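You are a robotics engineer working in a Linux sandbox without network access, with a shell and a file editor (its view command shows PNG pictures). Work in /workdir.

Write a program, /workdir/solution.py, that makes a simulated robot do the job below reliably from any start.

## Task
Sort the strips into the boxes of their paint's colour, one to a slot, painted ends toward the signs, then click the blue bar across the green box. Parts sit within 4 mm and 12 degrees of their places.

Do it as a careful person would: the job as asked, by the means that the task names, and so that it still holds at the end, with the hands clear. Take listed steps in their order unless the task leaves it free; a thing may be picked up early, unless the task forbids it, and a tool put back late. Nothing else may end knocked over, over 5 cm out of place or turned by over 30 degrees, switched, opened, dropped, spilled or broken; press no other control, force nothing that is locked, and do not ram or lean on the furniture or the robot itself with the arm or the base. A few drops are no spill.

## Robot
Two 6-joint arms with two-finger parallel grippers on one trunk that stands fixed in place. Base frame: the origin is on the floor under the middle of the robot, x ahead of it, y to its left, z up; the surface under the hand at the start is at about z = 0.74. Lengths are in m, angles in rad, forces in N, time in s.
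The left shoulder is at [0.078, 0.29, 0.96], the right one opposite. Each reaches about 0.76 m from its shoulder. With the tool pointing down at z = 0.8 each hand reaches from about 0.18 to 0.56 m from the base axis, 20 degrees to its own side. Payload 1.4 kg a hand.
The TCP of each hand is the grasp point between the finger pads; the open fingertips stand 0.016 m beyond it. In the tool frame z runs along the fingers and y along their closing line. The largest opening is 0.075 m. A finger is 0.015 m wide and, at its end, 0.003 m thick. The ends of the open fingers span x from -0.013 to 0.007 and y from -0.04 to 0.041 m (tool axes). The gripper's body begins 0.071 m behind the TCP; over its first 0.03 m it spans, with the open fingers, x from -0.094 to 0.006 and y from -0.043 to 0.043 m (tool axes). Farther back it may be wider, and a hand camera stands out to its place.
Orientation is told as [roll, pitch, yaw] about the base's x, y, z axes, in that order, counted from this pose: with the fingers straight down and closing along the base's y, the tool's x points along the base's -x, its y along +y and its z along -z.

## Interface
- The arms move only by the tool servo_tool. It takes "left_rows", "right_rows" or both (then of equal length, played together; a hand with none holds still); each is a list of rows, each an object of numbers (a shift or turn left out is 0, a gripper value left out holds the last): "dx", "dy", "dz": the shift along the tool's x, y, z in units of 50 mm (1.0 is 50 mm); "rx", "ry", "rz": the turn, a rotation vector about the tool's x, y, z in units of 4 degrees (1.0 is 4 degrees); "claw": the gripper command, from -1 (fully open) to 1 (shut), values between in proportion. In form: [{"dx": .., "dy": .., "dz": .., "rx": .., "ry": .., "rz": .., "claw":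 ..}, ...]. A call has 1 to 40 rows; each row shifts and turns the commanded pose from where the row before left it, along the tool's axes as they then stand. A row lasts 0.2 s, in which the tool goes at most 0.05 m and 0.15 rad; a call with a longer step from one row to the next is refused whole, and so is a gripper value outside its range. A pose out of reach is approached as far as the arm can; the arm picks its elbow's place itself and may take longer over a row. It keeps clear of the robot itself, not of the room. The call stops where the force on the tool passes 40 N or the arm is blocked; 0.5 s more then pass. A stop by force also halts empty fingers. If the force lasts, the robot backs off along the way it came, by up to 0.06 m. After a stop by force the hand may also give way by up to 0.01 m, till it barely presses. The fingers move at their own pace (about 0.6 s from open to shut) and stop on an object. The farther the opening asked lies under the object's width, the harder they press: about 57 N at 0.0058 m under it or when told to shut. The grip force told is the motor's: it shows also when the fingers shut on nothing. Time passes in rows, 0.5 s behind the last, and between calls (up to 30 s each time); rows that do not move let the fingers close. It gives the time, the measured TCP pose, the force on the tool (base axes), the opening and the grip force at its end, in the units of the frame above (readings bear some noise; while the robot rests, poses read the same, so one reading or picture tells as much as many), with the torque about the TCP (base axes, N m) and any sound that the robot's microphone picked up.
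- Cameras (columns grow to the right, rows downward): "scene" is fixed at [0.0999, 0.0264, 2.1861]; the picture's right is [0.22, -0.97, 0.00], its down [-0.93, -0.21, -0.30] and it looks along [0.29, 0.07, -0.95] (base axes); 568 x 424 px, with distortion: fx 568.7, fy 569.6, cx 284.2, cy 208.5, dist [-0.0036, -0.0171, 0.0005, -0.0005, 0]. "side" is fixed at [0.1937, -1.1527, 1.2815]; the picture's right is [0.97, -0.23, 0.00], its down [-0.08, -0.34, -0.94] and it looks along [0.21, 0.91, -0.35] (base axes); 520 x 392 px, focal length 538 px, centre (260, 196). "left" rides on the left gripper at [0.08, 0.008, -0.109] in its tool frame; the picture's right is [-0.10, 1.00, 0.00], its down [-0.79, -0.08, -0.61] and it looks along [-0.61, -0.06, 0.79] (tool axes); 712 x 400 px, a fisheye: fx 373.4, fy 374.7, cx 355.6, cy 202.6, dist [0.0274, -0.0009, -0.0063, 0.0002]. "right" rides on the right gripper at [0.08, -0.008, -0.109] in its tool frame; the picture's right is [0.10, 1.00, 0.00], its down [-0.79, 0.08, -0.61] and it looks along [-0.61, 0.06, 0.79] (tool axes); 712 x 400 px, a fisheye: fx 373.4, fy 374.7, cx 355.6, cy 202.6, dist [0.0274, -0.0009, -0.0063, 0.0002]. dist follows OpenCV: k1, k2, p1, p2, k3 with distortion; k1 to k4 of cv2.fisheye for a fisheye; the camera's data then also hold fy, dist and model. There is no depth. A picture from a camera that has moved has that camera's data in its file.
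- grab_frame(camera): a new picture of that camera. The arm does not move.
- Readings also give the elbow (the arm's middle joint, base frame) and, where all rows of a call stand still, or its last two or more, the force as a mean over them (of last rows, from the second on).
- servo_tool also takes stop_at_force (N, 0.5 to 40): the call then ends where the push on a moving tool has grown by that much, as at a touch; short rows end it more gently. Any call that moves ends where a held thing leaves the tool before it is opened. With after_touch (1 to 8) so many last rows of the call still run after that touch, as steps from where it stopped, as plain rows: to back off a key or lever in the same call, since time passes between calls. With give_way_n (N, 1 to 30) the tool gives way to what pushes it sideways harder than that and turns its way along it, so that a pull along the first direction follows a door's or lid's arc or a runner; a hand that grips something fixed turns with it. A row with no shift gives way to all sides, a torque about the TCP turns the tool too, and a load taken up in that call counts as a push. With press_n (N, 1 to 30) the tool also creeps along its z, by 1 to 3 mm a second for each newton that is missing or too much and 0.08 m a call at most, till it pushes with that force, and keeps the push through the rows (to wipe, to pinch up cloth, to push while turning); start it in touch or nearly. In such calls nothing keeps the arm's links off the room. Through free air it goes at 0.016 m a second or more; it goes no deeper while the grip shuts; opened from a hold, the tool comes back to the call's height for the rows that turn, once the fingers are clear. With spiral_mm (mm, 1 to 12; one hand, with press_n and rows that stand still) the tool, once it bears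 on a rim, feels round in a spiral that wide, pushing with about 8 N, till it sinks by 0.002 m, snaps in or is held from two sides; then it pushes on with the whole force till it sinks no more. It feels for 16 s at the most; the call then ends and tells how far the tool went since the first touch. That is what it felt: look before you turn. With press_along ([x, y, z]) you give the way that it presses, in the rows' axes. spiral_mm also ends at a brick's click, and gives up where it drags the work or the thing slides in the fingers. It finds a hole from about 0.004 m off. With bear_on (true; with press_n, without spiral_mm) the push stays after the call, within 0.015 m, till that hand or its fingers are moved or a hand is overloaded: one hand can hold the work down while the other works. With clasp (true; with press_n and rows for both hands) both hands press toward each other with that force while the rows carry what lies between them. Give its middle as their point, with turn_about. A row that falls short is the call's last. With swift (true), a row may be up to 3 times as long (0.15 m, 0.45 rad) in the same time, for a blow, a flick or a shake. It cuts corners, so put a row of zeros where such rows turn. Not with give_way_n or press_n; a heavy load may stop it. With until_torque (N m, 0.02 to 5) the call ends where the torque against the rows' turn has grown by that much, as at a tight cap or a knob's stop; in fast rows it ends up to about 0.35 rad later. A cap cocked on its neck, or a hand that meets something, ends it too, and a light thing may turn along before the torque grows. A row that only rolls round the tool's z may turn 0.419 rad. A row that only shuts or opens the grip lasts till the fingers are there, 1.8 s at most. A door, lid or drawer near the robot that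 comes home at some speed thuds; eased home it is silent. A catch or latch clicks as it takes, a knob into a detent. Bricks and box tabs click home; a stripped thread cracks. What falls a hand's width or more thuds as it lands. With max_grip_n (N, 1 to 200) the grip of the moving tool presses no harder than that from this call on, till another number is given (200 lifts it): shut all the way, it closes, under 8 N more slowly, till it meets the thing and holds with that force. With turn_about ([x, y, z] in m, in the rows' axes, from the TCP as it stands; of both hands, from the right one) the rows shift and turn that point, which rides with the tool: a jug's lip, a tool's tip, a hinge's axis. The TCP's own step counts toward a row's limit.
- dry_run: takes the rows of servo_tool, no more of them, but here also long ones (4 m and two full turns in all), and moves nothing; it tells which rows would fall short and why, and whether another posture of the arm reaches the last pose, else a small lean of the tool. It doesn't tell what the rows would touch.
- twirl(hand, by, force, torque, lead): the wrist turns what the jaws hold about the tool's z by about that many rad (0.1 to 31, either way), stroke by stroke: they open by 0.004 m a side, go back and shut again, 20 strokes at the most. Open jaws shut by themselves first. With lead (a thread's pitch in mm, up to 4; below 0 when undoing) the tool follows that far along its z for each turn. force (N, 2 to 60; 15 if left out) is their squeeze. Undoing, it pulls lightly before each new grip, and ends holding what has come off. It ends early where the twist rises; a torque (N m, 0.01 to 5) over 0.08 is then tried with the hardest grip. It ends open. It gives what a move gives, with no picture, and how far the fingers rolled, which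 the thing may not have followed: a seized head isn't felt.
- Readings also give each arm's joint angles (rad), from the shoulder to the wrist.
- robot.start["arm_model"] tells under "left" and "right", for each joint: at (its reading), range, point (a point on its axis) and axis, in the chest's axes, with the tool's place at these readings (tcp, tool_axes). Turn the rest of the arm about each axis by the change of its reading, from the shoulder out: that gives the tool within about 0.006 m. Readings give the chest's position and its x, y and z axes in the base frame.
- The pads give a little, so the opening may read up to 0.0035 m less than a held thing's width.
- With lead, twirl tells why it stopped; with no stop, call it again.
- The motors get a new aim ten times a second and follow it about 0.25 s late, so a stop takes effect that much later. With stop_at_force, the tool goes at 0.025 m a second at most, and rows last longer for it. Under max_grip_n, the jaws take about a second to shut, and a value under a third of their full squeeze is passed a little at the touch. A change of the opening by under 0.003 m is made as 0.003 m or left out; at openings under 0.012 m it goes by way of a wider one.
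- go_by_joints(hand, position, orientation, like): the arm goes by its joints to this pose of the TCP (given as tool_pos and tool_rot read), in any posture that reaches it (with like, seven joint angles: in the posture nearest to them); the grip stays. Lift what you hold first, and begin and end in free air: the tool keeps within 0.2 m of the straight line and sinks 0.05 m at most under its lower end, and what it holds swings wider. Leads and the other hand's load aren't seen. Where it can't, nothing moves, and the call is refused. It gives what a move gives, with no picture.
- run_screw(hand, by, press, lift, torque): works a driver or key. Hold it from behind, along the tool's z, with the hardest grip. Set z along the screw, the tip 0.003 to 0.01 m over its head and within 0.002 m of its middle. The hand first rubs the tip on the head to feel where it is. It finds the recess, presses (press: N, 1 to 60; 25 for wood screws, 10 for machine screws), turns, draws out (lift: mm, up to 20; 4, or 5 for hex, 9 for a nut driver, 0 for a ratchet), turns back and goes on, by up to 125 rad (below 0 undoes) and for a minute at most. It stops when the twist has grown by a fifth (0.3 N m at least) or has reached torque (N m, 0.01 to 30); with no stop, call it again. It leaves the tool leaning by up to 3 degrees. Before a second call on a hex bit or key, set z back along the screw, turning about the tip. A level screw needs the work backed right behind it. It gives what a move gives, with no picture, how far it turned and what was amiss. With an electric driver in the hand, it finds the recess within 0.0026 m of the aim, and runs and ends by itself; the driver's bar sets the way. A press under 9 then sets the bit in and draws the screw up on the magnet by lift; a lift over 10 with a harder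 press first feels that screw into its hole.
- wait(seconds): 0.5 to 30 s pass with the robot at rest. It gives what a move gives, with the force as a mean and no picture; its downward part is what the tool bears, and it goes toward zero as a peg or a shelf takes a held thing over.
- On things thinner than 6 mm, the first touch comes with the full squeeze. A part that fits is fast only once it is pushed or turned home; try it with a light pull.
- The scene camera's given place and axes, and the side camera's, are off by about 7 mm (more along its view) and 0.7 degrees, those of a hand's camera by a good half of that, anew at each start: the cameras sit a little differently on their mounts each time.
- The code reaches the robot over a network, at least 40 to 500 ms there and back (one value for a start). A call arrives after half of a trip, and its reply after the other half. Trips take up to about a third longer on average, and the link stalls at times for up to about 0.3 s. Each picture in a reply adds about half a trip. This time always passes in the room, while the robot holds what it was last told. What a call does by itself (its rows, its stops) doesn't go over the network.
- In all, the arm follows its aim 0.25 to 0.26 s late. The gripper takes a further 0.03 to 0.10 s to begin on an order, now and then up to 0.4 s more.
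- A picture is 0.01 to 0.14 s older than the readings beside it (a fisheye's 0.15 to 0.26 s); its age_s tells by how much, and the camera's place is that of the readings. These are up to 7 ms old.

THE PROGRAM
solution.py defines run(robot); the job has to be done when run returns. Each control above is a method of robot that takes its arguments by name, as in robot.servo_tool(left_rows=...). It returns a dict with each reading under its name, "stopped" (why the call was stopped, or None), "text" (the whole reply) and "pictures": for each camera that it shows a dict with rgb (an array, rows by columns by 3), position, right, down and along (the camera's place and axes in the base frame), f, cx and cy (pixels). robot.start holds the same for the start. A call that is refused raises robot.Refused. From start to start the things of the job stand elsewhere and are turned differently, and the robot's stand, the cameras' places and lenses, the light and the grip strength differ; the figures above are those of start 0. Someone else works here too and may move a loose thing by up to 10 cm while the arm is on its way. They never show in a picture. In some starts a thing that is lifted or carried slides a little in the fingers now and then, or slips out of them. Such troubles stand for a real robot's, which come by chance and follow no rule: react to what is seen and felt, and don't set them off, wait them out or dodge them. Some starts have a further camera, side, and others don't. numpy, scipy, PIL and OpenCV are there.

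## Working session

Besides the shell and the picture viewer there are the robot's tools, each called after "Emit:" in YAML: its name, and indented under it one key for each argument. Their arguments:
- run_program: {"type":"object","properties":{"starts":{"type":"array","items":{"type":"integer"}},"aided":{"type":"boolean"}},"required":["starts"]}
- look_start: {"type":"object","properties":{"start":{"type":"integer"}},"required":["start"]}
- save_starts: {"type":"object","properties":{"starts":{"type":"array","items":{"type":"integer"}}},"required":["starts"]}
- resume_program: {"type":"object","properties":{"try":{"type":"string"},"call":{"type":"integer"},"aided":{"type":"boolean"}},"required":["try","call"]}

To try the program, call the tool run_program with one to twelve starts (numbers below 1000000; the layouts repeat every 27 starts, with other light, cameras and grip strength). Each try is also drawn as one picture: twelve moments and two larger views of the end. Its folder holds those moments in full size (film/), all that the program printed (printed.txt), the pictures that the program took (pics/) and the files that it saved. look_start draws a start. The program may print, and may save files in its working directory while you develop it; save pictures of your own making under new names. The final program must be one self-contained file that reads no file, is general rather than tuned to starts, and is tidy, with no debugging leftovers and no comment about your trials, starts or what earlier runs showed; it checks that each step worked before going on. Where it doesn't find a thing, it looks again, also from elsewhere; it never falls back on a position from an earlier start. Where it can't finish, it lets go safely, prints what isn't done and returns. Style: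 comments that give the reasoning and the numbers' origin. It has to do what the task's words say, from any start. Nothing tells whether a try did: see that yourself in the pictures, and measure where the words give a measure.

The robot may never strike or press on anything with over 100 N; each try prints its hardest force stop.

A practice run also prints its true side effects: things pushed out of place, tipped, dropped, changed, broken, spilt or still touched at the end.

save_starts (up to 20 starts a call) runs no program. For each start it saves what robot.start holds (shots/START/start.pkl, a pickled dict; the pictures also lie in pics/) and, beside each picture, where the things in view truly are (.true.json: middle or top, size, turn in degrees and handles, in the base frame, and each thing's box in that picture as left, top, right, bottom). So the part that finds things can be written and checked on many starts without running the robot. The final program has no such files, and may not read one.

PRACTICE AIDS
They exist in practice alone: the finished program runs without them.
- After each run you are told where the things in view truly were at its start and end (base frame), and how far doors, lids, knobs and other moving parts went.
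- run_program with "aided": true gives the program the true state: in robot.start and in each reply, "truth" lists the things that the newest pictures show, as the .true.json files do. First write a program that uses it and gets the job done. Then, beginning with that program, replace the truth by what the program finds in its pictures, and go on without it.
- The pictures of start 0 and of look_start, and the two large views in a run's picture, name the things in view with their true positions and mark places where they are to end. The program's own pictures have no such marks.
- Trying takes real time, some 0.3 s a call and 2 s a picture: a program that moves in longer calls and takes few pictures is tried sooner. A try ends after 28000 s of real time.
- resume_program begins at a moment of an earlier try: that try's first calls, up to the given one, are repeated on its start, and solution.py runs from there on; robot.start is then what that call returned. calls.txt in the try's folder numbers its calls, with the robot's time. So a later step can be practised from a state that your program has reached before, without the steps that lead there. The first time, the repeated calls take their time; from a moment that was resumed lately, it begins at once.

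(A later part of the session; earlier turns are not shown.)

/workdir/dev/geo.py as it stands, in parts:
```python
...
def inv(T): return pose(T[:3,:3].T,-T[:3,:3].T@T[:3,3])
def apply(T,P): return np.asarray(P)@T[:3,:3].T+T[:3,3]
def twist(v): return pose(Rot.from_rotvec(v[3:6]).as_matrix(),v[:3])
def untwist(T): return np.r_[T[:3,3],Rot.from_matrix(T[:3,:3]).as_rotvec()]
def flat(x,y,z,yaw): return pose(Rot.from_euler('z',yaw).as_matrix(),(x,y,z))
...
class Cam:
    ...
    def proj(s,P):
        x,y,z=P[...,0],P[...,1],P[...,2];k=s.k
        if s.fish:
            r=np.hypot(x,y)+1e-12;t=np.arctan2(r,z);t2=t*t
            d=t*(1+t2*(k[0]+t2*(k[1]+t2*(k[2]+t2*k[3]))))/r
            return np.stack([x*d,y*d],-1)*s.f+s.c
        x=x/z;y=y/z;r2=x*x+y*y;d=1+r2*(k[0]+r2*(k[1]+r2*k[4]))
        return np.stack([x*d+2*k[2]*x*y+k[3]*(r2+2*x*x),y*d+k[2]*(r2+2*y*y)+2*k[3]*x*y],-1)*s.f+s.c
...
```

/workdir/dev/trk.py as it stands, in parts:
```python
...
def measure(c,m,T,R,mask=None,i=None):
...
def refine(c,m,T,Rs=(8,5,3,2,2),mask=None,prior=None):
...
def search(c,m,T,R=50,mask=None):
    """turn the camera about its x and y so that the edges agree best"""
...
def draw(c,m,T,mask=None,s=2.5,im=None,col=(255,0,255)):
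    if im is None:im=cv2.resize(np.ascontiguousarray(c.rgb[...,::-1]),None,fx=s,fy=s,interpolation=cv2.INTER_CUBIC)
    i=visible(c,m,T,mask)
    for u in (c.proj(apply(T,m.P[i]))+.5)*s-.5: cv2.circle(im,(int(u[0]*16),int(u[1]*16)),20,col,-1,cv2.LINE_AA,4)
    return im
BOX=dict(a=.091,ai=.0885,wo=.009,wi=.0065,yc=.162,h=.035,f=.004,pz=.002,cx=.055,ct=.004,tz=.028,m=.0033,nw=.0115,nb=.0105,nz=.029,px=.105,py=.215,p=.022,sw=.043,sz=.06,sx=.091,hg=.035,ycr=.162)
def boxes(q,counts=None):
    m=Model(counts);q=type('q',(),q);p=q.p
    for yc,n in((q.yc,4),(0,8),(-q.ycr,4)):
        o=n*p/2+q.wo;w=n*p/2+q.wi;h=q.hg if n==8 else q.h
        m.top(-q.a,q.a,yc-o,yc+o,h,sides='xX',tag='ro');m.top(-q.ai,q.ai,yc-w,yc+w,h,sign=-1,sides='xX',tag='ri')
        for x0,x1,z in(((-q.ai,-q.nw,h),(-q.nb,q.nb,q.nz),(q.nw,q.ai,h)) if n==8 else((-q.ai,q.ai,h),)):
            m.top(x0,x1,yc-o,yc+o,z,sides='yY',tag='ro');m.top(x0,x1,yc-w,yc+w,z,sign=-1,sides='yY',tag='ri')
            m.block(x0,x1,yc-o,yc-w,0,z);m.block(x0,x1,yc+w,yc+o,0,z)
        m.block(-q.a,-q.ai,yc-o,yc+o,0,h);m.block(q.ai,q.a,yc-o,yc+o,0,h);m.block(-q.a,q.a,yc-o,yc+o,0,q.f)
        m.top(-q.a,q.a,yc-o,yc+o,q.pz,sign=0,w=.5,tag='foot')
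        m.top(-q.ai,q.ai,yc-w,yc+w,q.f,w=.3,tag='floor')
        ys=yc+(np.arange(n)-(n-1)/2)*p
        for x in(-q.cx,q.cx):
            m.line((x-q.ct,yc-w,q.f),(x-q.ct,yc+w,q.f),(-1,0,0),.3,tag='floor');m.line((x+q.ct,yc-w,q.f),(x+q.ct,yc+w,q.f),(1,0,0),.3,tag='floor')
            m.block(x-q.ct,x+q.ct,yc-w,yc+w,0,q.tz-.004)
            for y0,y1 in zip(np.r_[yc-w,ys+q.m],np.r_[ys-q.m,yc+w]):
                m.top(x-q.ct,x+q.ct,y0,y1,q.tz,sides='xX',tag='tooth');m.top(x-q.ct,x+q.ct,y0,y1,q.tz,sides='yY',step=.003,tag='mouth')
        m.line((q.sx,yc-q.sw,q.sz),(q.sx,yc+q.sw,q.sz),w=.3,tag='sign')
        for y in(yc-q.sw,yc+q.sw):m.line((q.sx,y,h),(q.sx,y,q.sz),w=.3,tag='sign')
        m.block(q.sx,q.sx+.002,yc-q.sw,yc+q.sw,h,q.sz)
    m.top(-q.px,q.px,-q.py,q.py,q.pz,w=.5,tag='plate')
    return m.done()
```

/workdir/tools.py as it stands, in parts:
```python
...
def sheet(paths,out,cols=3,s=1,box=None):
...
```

View /workdir/v/a.png

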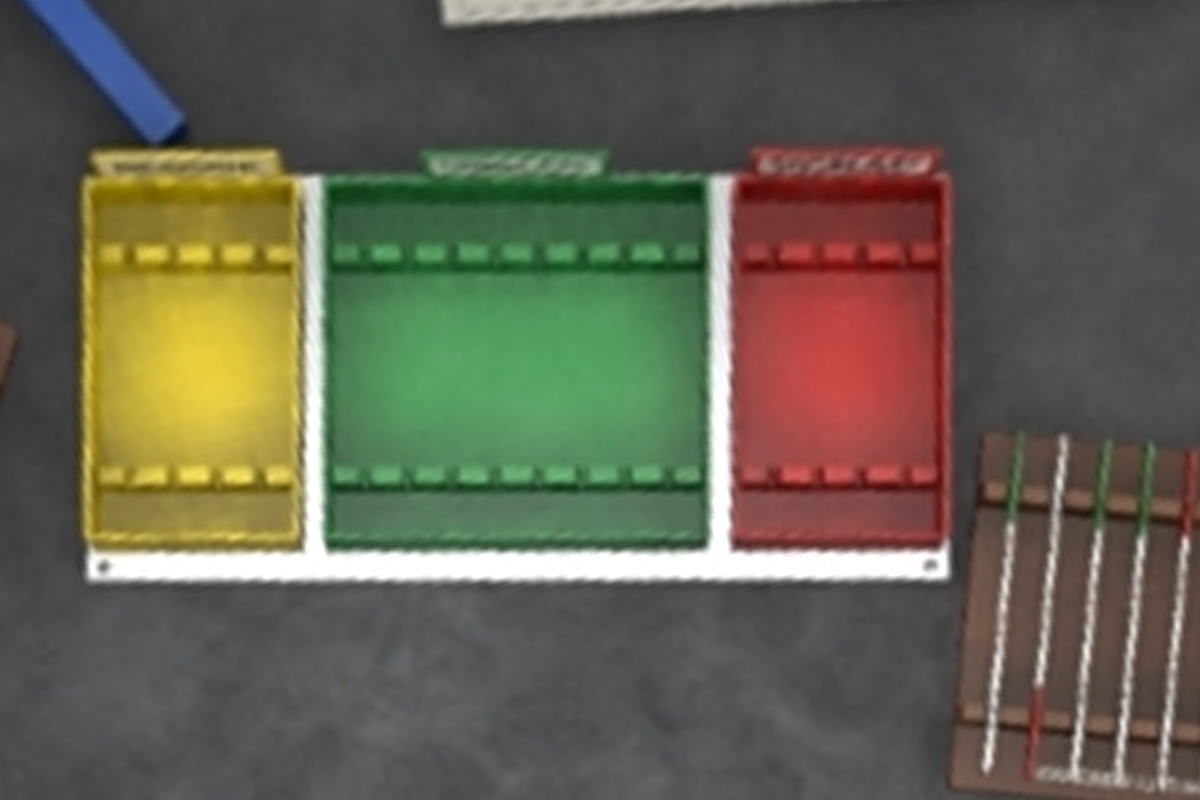

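```bash
cd /workdir; cat > dev/ba.py <<'E'
from trk import *
from scipy.optimize import least_squares
def bundle(make,q,free,views,Rs=(5,3,2,2)):
    """views: list of [cam,T,mask]"""
    q=dict(q)
    for R in Rs:
        m=make(q);cn=m.counts
        obs=[measure(c,m,T,R,mask) for c,T,mask in views]
        for it in range(3):
            m=make(q,cn);dP=[]
            for k in free:
                q2=dict(q);q2[k]+=1e-5;dP.append((make(q2,cn).P-m.P)/1e-5)
            dP=np.array(dP);nf=len(free);N=nf+6*len(views);H=np.zeros((N,N));g=np.zeros(N);rr=[]
            for v,((c,T,mask),(i,qq,n,w,off)) in enumerate(zip(views,obs)):
                Pc=apply(T,m.P[i]);uv=c.proj(Pc);r=((uv-qq)*n).sum(1)
                G=np.stack([((c.proj(Pc+1e-5*e)-uv)*n).sum(1)/1e-5 for e in np.eye(3)],1)
                J=np.zeros((len(i),N));J[:,nf+6*v:nf+6*v+6]=np.c_[G,np.cross(Pc,G)]
                J[:,:nf]=np.einsum('knj,nj->nk',dP[:,i],G@T[:3,:3])
                ww=w/(1+(r/(0.25*R))**2);H+=(J*ww[:,None]).T@J;g+=(J*ww[:,None]).T@r;rr.append(np.median(abs(r[w>.2])))
            H+=np.eye(N)*1e2;d=-np.linalg.solve(H,g)
            for j,k in enumerate(free):q[k]+=d[j]
            for v in range(len(views)):views[v][1]=twist(d[nf+6*v:nf+6*v+6])@views[v][1]
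        print(R,{k:round(q[k]*1000,2) for k in free},np.round(rr,2))
    return q
def greymask(c):
    v=c.rgb.astype(float);mx=v.max(2);mn=v.min(2)
    g=((mx-mn)<0.45*mx)&(mx<90)
    reg=np.zeros(g.shape,np.uint8)
    cv2.fillPoly(reg,[np.array([[250,135],[290,135],[300,290],[430,290],[430,125],[480,125],[640,300],[640,400],[100,400],[100,300]])],1)
    g=cv2.morphologyEx((g&(reg>0)).astype(np.uint8),cv2.MORPH_OPEN,np.ones((5,5)))
    return cv2.dilate(g,np.ones((9,9)))>0
E
cat > dev/t1.py <<'E'
from ba import *
import sys;sys.path.insert(0,'.');from tools import sheet
L=pickle.load(open('runs/004_start0/log.pkl','rb'))
W=flat(0.518,0.041,0.74,0);m=boxes(BOX);views=[];ims=[]
for k in (1,2,3,4,7,8,9,10,11,12,13,14,27,28,29,30,31):
    c=Cam(L[k]['pic']);mask=greymask(c);T=inv(c.T)@W
    res=[refine(c,m,T1,mask=mask) for T1 in search(c,m,T,mask=mask)[:3]]
    T2,sc,n=max(res,key=lambda r:r[1]);print(k,[round(r[1],2) for r in res],n,untwist(inv(W)@c.T@T2))
    views.append([c,T2,mask])
q=bundle(boxes,BOX,[k for k in BOX if k not in('p','pz')],views,(5,4,3,3,2,2))
m=boxes(q)
sheet([draw(c,m,T,mask,s=1.3) for c,T,mask in views[::2][:8]],'v/a.png',2)
c,T,mask=views[2];cv2.imwrite('v/b.png',draw(c,m,T,mask))
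pickle.dump((q,views),open('dev/boxviews.pkl','wb'))
E
time python3 dev/t1.py
```

```text
1 [np.float64(0.49), np.float64(0.5), np.float64(0.49)] 1853 [-0.0012 -0.0107  0.0065 -0.0578 -0.0383  0.006 ]
2 [np.float64(0.5), np.float64(0.49), np.float64(0.47)] 1792 [-0.0038 -0.0156  0.0056 -0.062  -0.0322  0.0029]
3 [np.float64(0.43), np.float64(0.42), np.float64(0.3)] 1724 [ 0.0004 -0.0122  0.0075 -0.062  -0.0376  0.0062]
4 [np.float64(0.27), np.float64(0.2), np.float64(0.37)] 1648 [-0.0175 -0.0039 -0.0078 -0.0132 -0.0065  0.0083]
7 [np.float64(0.25), np.float64(0.32), np.float64(0.47)] 1362 [-0.0061 -0.0125  0.0119 -0.0545 -0.0249  0.0033]
8 [np.float64(0.4), np.float64(0.35), np.float64(0.38)] 1371 [-0.0021 -0.0072  0.0158 -0.0402 -0.0433 -0.005 ]
9 [np.float64(0.45), np.float64(0.46), np.float64(0.42)] 1510 [ 0.0006 -0.0046  0.0073 -0.0307 -0.0498  0.0062]
10 [np.float64(0.49), np.float64(0.5), np.float64(0.27)] 939 [ 0.0006 -0.0151  0.0125 -0.0429 -0.0711 -0.0057]
11 [np.float64(0.48), np.float64(0.48), np.float64(0.48)] 851 [ 0.0024 -0.0093  0.0166 -0.0416 -0.0701 -0.0007]
12 [np.float64(0.6), np.float64(0.59), np.float64(0.49)] 990 [-0.0011 -0.0138  0.0077 -0.0514 -0.0744  0.0118]
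13 [np.float64(0.4), np.float64(0.37), np.float64(0.3)] 953 [ 0.0011 -0.0095  0.0136 -0.0497 -0.028   0.0171]
14 [np.float64(0.36), np.float64(0.31), np.float64(0.23)] 1240 [ 0.0039 -0.0072  0.0106 -0.0287 -0.0382  0.0337]
27 [np.float64(0.43), np.float64(0.52), np.float64(0.54)] 1900 [-0.0097 -0.0085 -0.0003 -0.0097 -0.0012  0.0278]
28 [np.float64(0.42), np.float64(0.32), np.float64(0.24)] 1397 [-0.0035  0.0039 -0.0017  0.0167 -0.007   0.0445]
29 [np.float64(0.43), np.float64(0.48), np.float64(0.44)] 1229 [-0.0099  0.0016 -0.0005 -0.0146 -0.0008  0.0381]
30 [np.float64(0.46), np.float64(0.45), np.float64(0.37)] 909 [-0.0055  0.0033  0.004  -0.007  -0.0446  0.0351]
31 [np.float64(0.5), np.float64(0.42), np.float64(0.31)] 842 [-0.0061  0.0037  0.0025 -0.0115 -0.0598  0.0355]
5 {'a': np.float64(90.53), 'ai': np.float64(87.76), 'wo': np.float64(10.33), 'wi': np.float64(6.86), 'yc': np.float64(163.08), 'h': np.float64(34.33), 'f': np.float64(4.9), 'cx': np.float64(55.93), 'ct': np.float64(4.28), 'tz': np.float64(24.41), 'm': np.float64(2.92), 'nw': np.float64(11.19), 'nb': np.float64(6.3), 'nz': np.float64(27.38), 'px': np.float64(104.58), 'py': np.float64(216.72), 'sw': np.float64(42.73), 'sz': np.float64(58.67), 'sx': np.float64(91.64), 'hg': np.float64(34.42), 'ycr': np.float64(162.67)} [0.47 0.49 0.55 0.69 0.63 0.81 0.7  0.73 0.57 0.69 0.69 1.01 0.53 0.66 0.47 0.72 0.83]
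4 {'a': np.float64(90.49), 'ai': np.float64(87.63), 'wo': np.float64(10.65), 'wi': np.float64(6.81), 'yc': np.float64(163.28), 'h': np.float64(34.36), 'f': np.float64(4.74), 'cx': np.float64(55.99), 'ct': np.float64(4.3), 'tz': np.float64(23.84), 'm': np.float64(2.85), 'nw': np.float64(6.74), 'nb': np.float64(4.84), 'nz': np.float64(27.09), 'px': np.float64(104.54), 'py': np.float64(216.56), 'sw': np.float64(42.46), 'sz': np.float64(59.87), 'sx': np.float64(90.76), 'hg': np.float64(34.4), 'ycr': np.float64(162.95)} [0.33 0.34 0.36 0.37 0.45 0.42 0.41 0.37 0.39 0.56 0.38 0.59 0.32 0.56 0.31 0.63 0.66]
3 {'a': np.float64(90.51), 'ai': np.float64(87.63), 'wo': np.float64(10.72), 'wi': np.float64(6.78), 'yc': np.float64(163.28), 'h': np.float64(34.35), 'f': np.float64(4.6), 'cx': np.float64(55.99), 'ct': np.float64(4.3), 'tz': np.float64(23.7), 'm': np.float64(2.85), 'nw': np.float64(-2.87), 'nb': np.float64(-1.09), 'nz': np.float64(26.99), 'px': np.float64(104.54), 'py': np.float64(215.65), 'sw': np.float64(42.43), 'sz': np.float64(59.82), 'sx': np.float64(90.66), 'hg': np.float64(34.39), 'ycr': np.float64(163.01)} [0.34 0.35 0.35 0.34 0.38 0.38 0.38 0.35 0.39 0.56 0.39 0.56 0.31 0.4  0.33 0.56 0.47]
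3 {'a': np.float64(90.42), 'ai': np.float64(87.56), 'wo': np.float64(10.7), 'wi': np.float64(6.74), 'yc': np.float64(163.19), 'h': np.float64(34.33), 'f': np.float64(4.55), 'cx': np.float64(55.93), 'ct': np.float64(4.3), 'tz': np.float64(23.65), 'm': np.float64(2.86), 'nw': np.float64(-13.29), 'nb': np.float64(-1.09), 'nz': np.float64(26.8), 'px': np.float64(104.46), 'py': np.float64(214.94), 'sw': np.float64(42.41), 'sz': np.float64(59.68), 'sx': np.float64(90.63), 'hg': np.float64(34.4), 'ycr': np.float64(162.95)} [0.34 0.34 0.37 0.34 0.37 0.38 0.39 0.36 0.39 0.55 0.39 0.45 0.3  0.4  0.33 0.58 0.42]
2 {'a': np.float64(90.46), 'ai': np.float64(87.67), 'wo': np.float64(10.72), 'wi': np.float64(6.71), 'yc': np.float64(163.15), 'h': np.float64(34.29), 'f': np.float64(4.43), 'cx': np.float64(55.93), 'ct': np.float64(4.31), 'tz': np.float64(23.51), 'm': np.float64(2.86), 'nw': np.float64(-43.5), 'nb': np.float64(-1.09), 'nz': np.float64(26.73), 'px': np.float64(104.5), 'py': np.float64(214.86), 'sw': np.float64(42.41), 'sz': np.float64(59.5), 'sx': np.float64(90.64), 'hg': np.float64(34.36), 'ycr': np.float64(162.94)} [0.33 0.33 0.34 0.32 0.33 0.36 0.34 0.3  0.38 0.49 0.35 0.28 0.29 0.34 0.32 0.52 0.35]
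2 {'a': np.float64(90.47), 'ai': np.float64(87.73), 'wo': np.float64(10.73), 'wi': np.float64(6.7), 'yc': np.float64(163.15), 'h': np.float64(34.26), 'f': np.float64(4.37), 'cx': np.float64(55.93), 'ct': np.float64(4.31), 'tz': np.float64(23.44), 'm': np.float64(2.87), 'nw': np.float64(-37.85), 'nb': np.float64(-1.09), 'nz': np.float64(26.68), 'px': np.float64(104.52), 'py': np.float64(214.81), 'sw': np.float64(42.41), 'sz': np.float64(59.41), 'sx': np.float64(90.64), 'hg': np.float64(34.31), 'ycr': np.float64(162.96)} [0.34 0.33 0.36 0.34 0.34 0.38 0.36 0.31 0.38 0.51 0.36 0.3  0.3  0.3  0.32 0.52 0.34]
real	0m20.465s
user	0m20.863s
sys	0m1.107s
```

View /workdir/v/a.png

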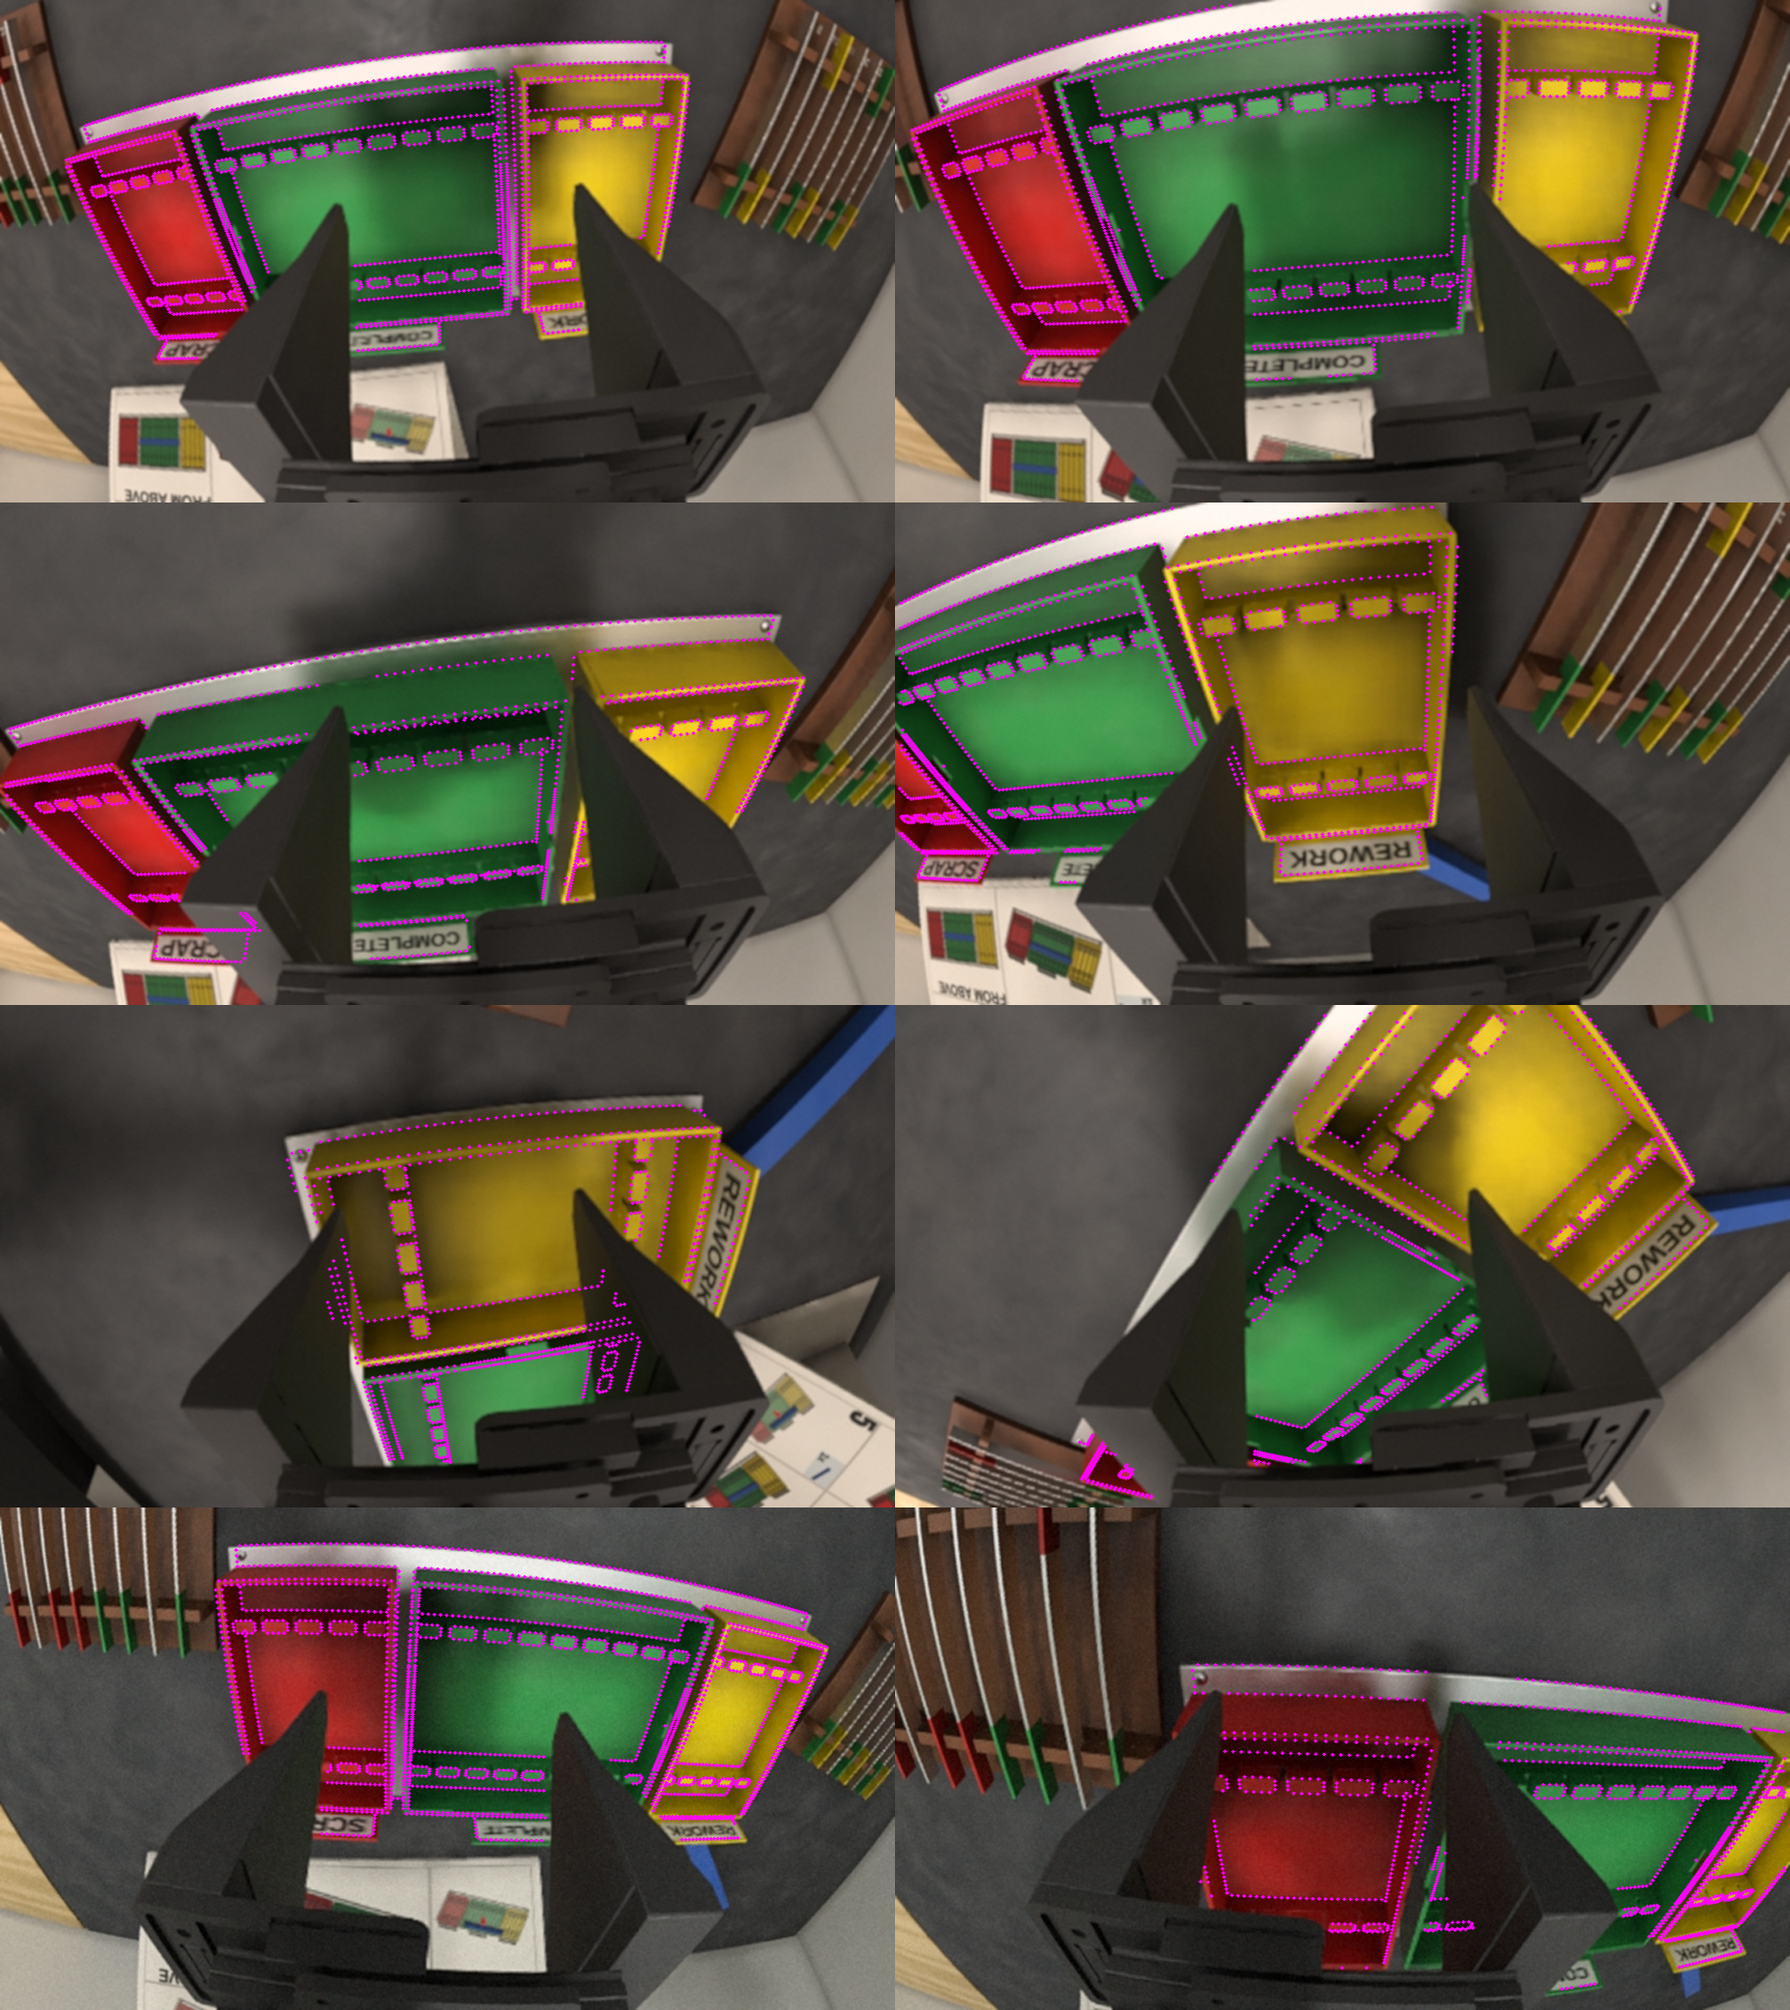

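View /workdir/v/b.png

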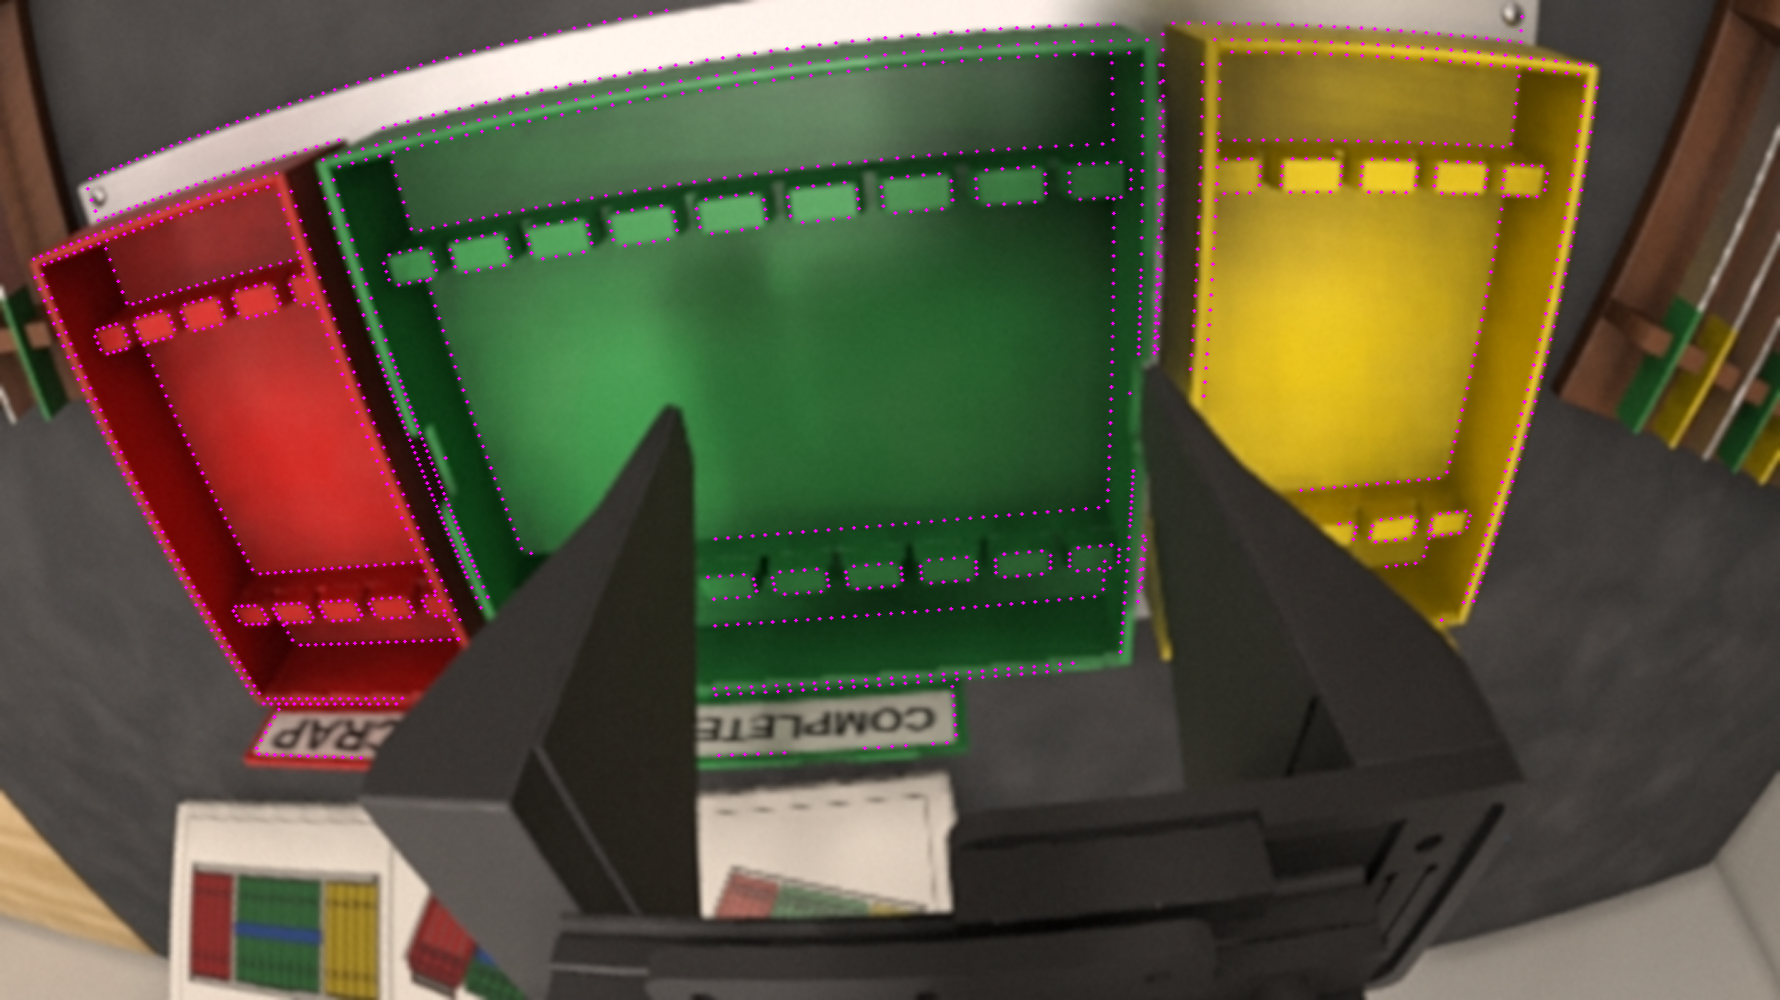

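```bash
cd /workdir; python3 - <<'E'
s=open('dev/trk.py').read()
s=s.replace("o=n*p/2+q.wo;w=n*p/2+q.wi;","o=n*p/2+(q.go if n==8 else q.wo);w=n*p/2+(q.gi if n==8 else q.wi);")
i=s.index('BOX=dict');j=s.index('\n',i)
s=s[:i]+"BOX=dict(a=.0905,ai=.0878,wo=.0100,wi=.007,go=.011,gi=.007,yc=.163,h=.0343,f=.0044,pz=.002,cx=.056,ct=.0043,tz=.0234,m=.0029,nw=.0115,nb=.0105,nz=.0268,px=.1045,py=.219,p=.022,sw=.0424,sz=.0594,sx=.0906,hg=.0343,ycr=.163)"+s[j:]
open('dev/trk.py','w').write(s)
E
cat > dev/t1.py <<'E'
from ba import *
import sys;sys.path.insert(0,'.');from tools import sheet
q,views=pickle.load(open('dev/boxviews.pkl','rb'))
q=bundle(boxes,BOX,[k for k in BOX if k not in('p','pz','nw','nb')],views,(4,3,3,2,2,2))
m=boxes(q)
pickle.dump((q,views),open('dev/boxviews.pkl','wb'))
c,T,mask=views[9];im=draw(c,m,T,mask,s=7)
c,T,mask=views[7];im2=draw(c,m,T,mask,s=7)
sheet([im[0:800,1400:4000],im[1900:2600,1900:4000],im2[800:1500,1700:4000]],'v/a.png',1,0.7)
E
time python3 dev/t1.py | tail -2 | sed 's/np.float64//g'
```

```text
2 {'a': (90.44), 'ai': (87.73), 'wo': (10.8), 'wi': (6.63), 'go': (10.53), 'gi': (6.76), 'yc': (163.09), 'h': (34.2), 'f': (4.3), 'cx': (55.91), 'ct': (4.31), 'tz': (23.34), 'm': (2.88), 'nz': (26.59), 'px': (104.48), 'py': (220.82), 'sw': (42.41), 'sz': (59.29), 'sx': (90.66), 'hg': (34.23), 'ycr': (162.93)} [0.33 0.32 0.35 0.31 0.34 0.37 0.33 0.32 0.39 0.46 0.35 0.27 0.29 0.23 0.32 0.49 0.35]
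2 {'a': (90.45), 'ai': (87.75), 'wo': (10.8), 'wi': (6.63), 'go': (10.53), 'gi': (6.77), 'yc': (163.09), 'h': (34.2), 'f': (4.3), 'cx': (55.91), 'ct': (4.31), 'tz': (23.33), 'm': (2.89), 'nz': (26.56), 'px': (104.49), 'py': (220.81), 'sw': (42.41), 'sz': (59.27), 'sx': (90.66), 'hg': (34.22), 'ycr': (162.93)} [0.34 0.32 0.35 0.32 0.34 0.37 0.33 0.31 0.39 0.46 0.34 0.28 0.29 0.23 0.32 0.47 0.34]
real	0m5.907s
user	0m7.797s
sys	0m0.366s
```

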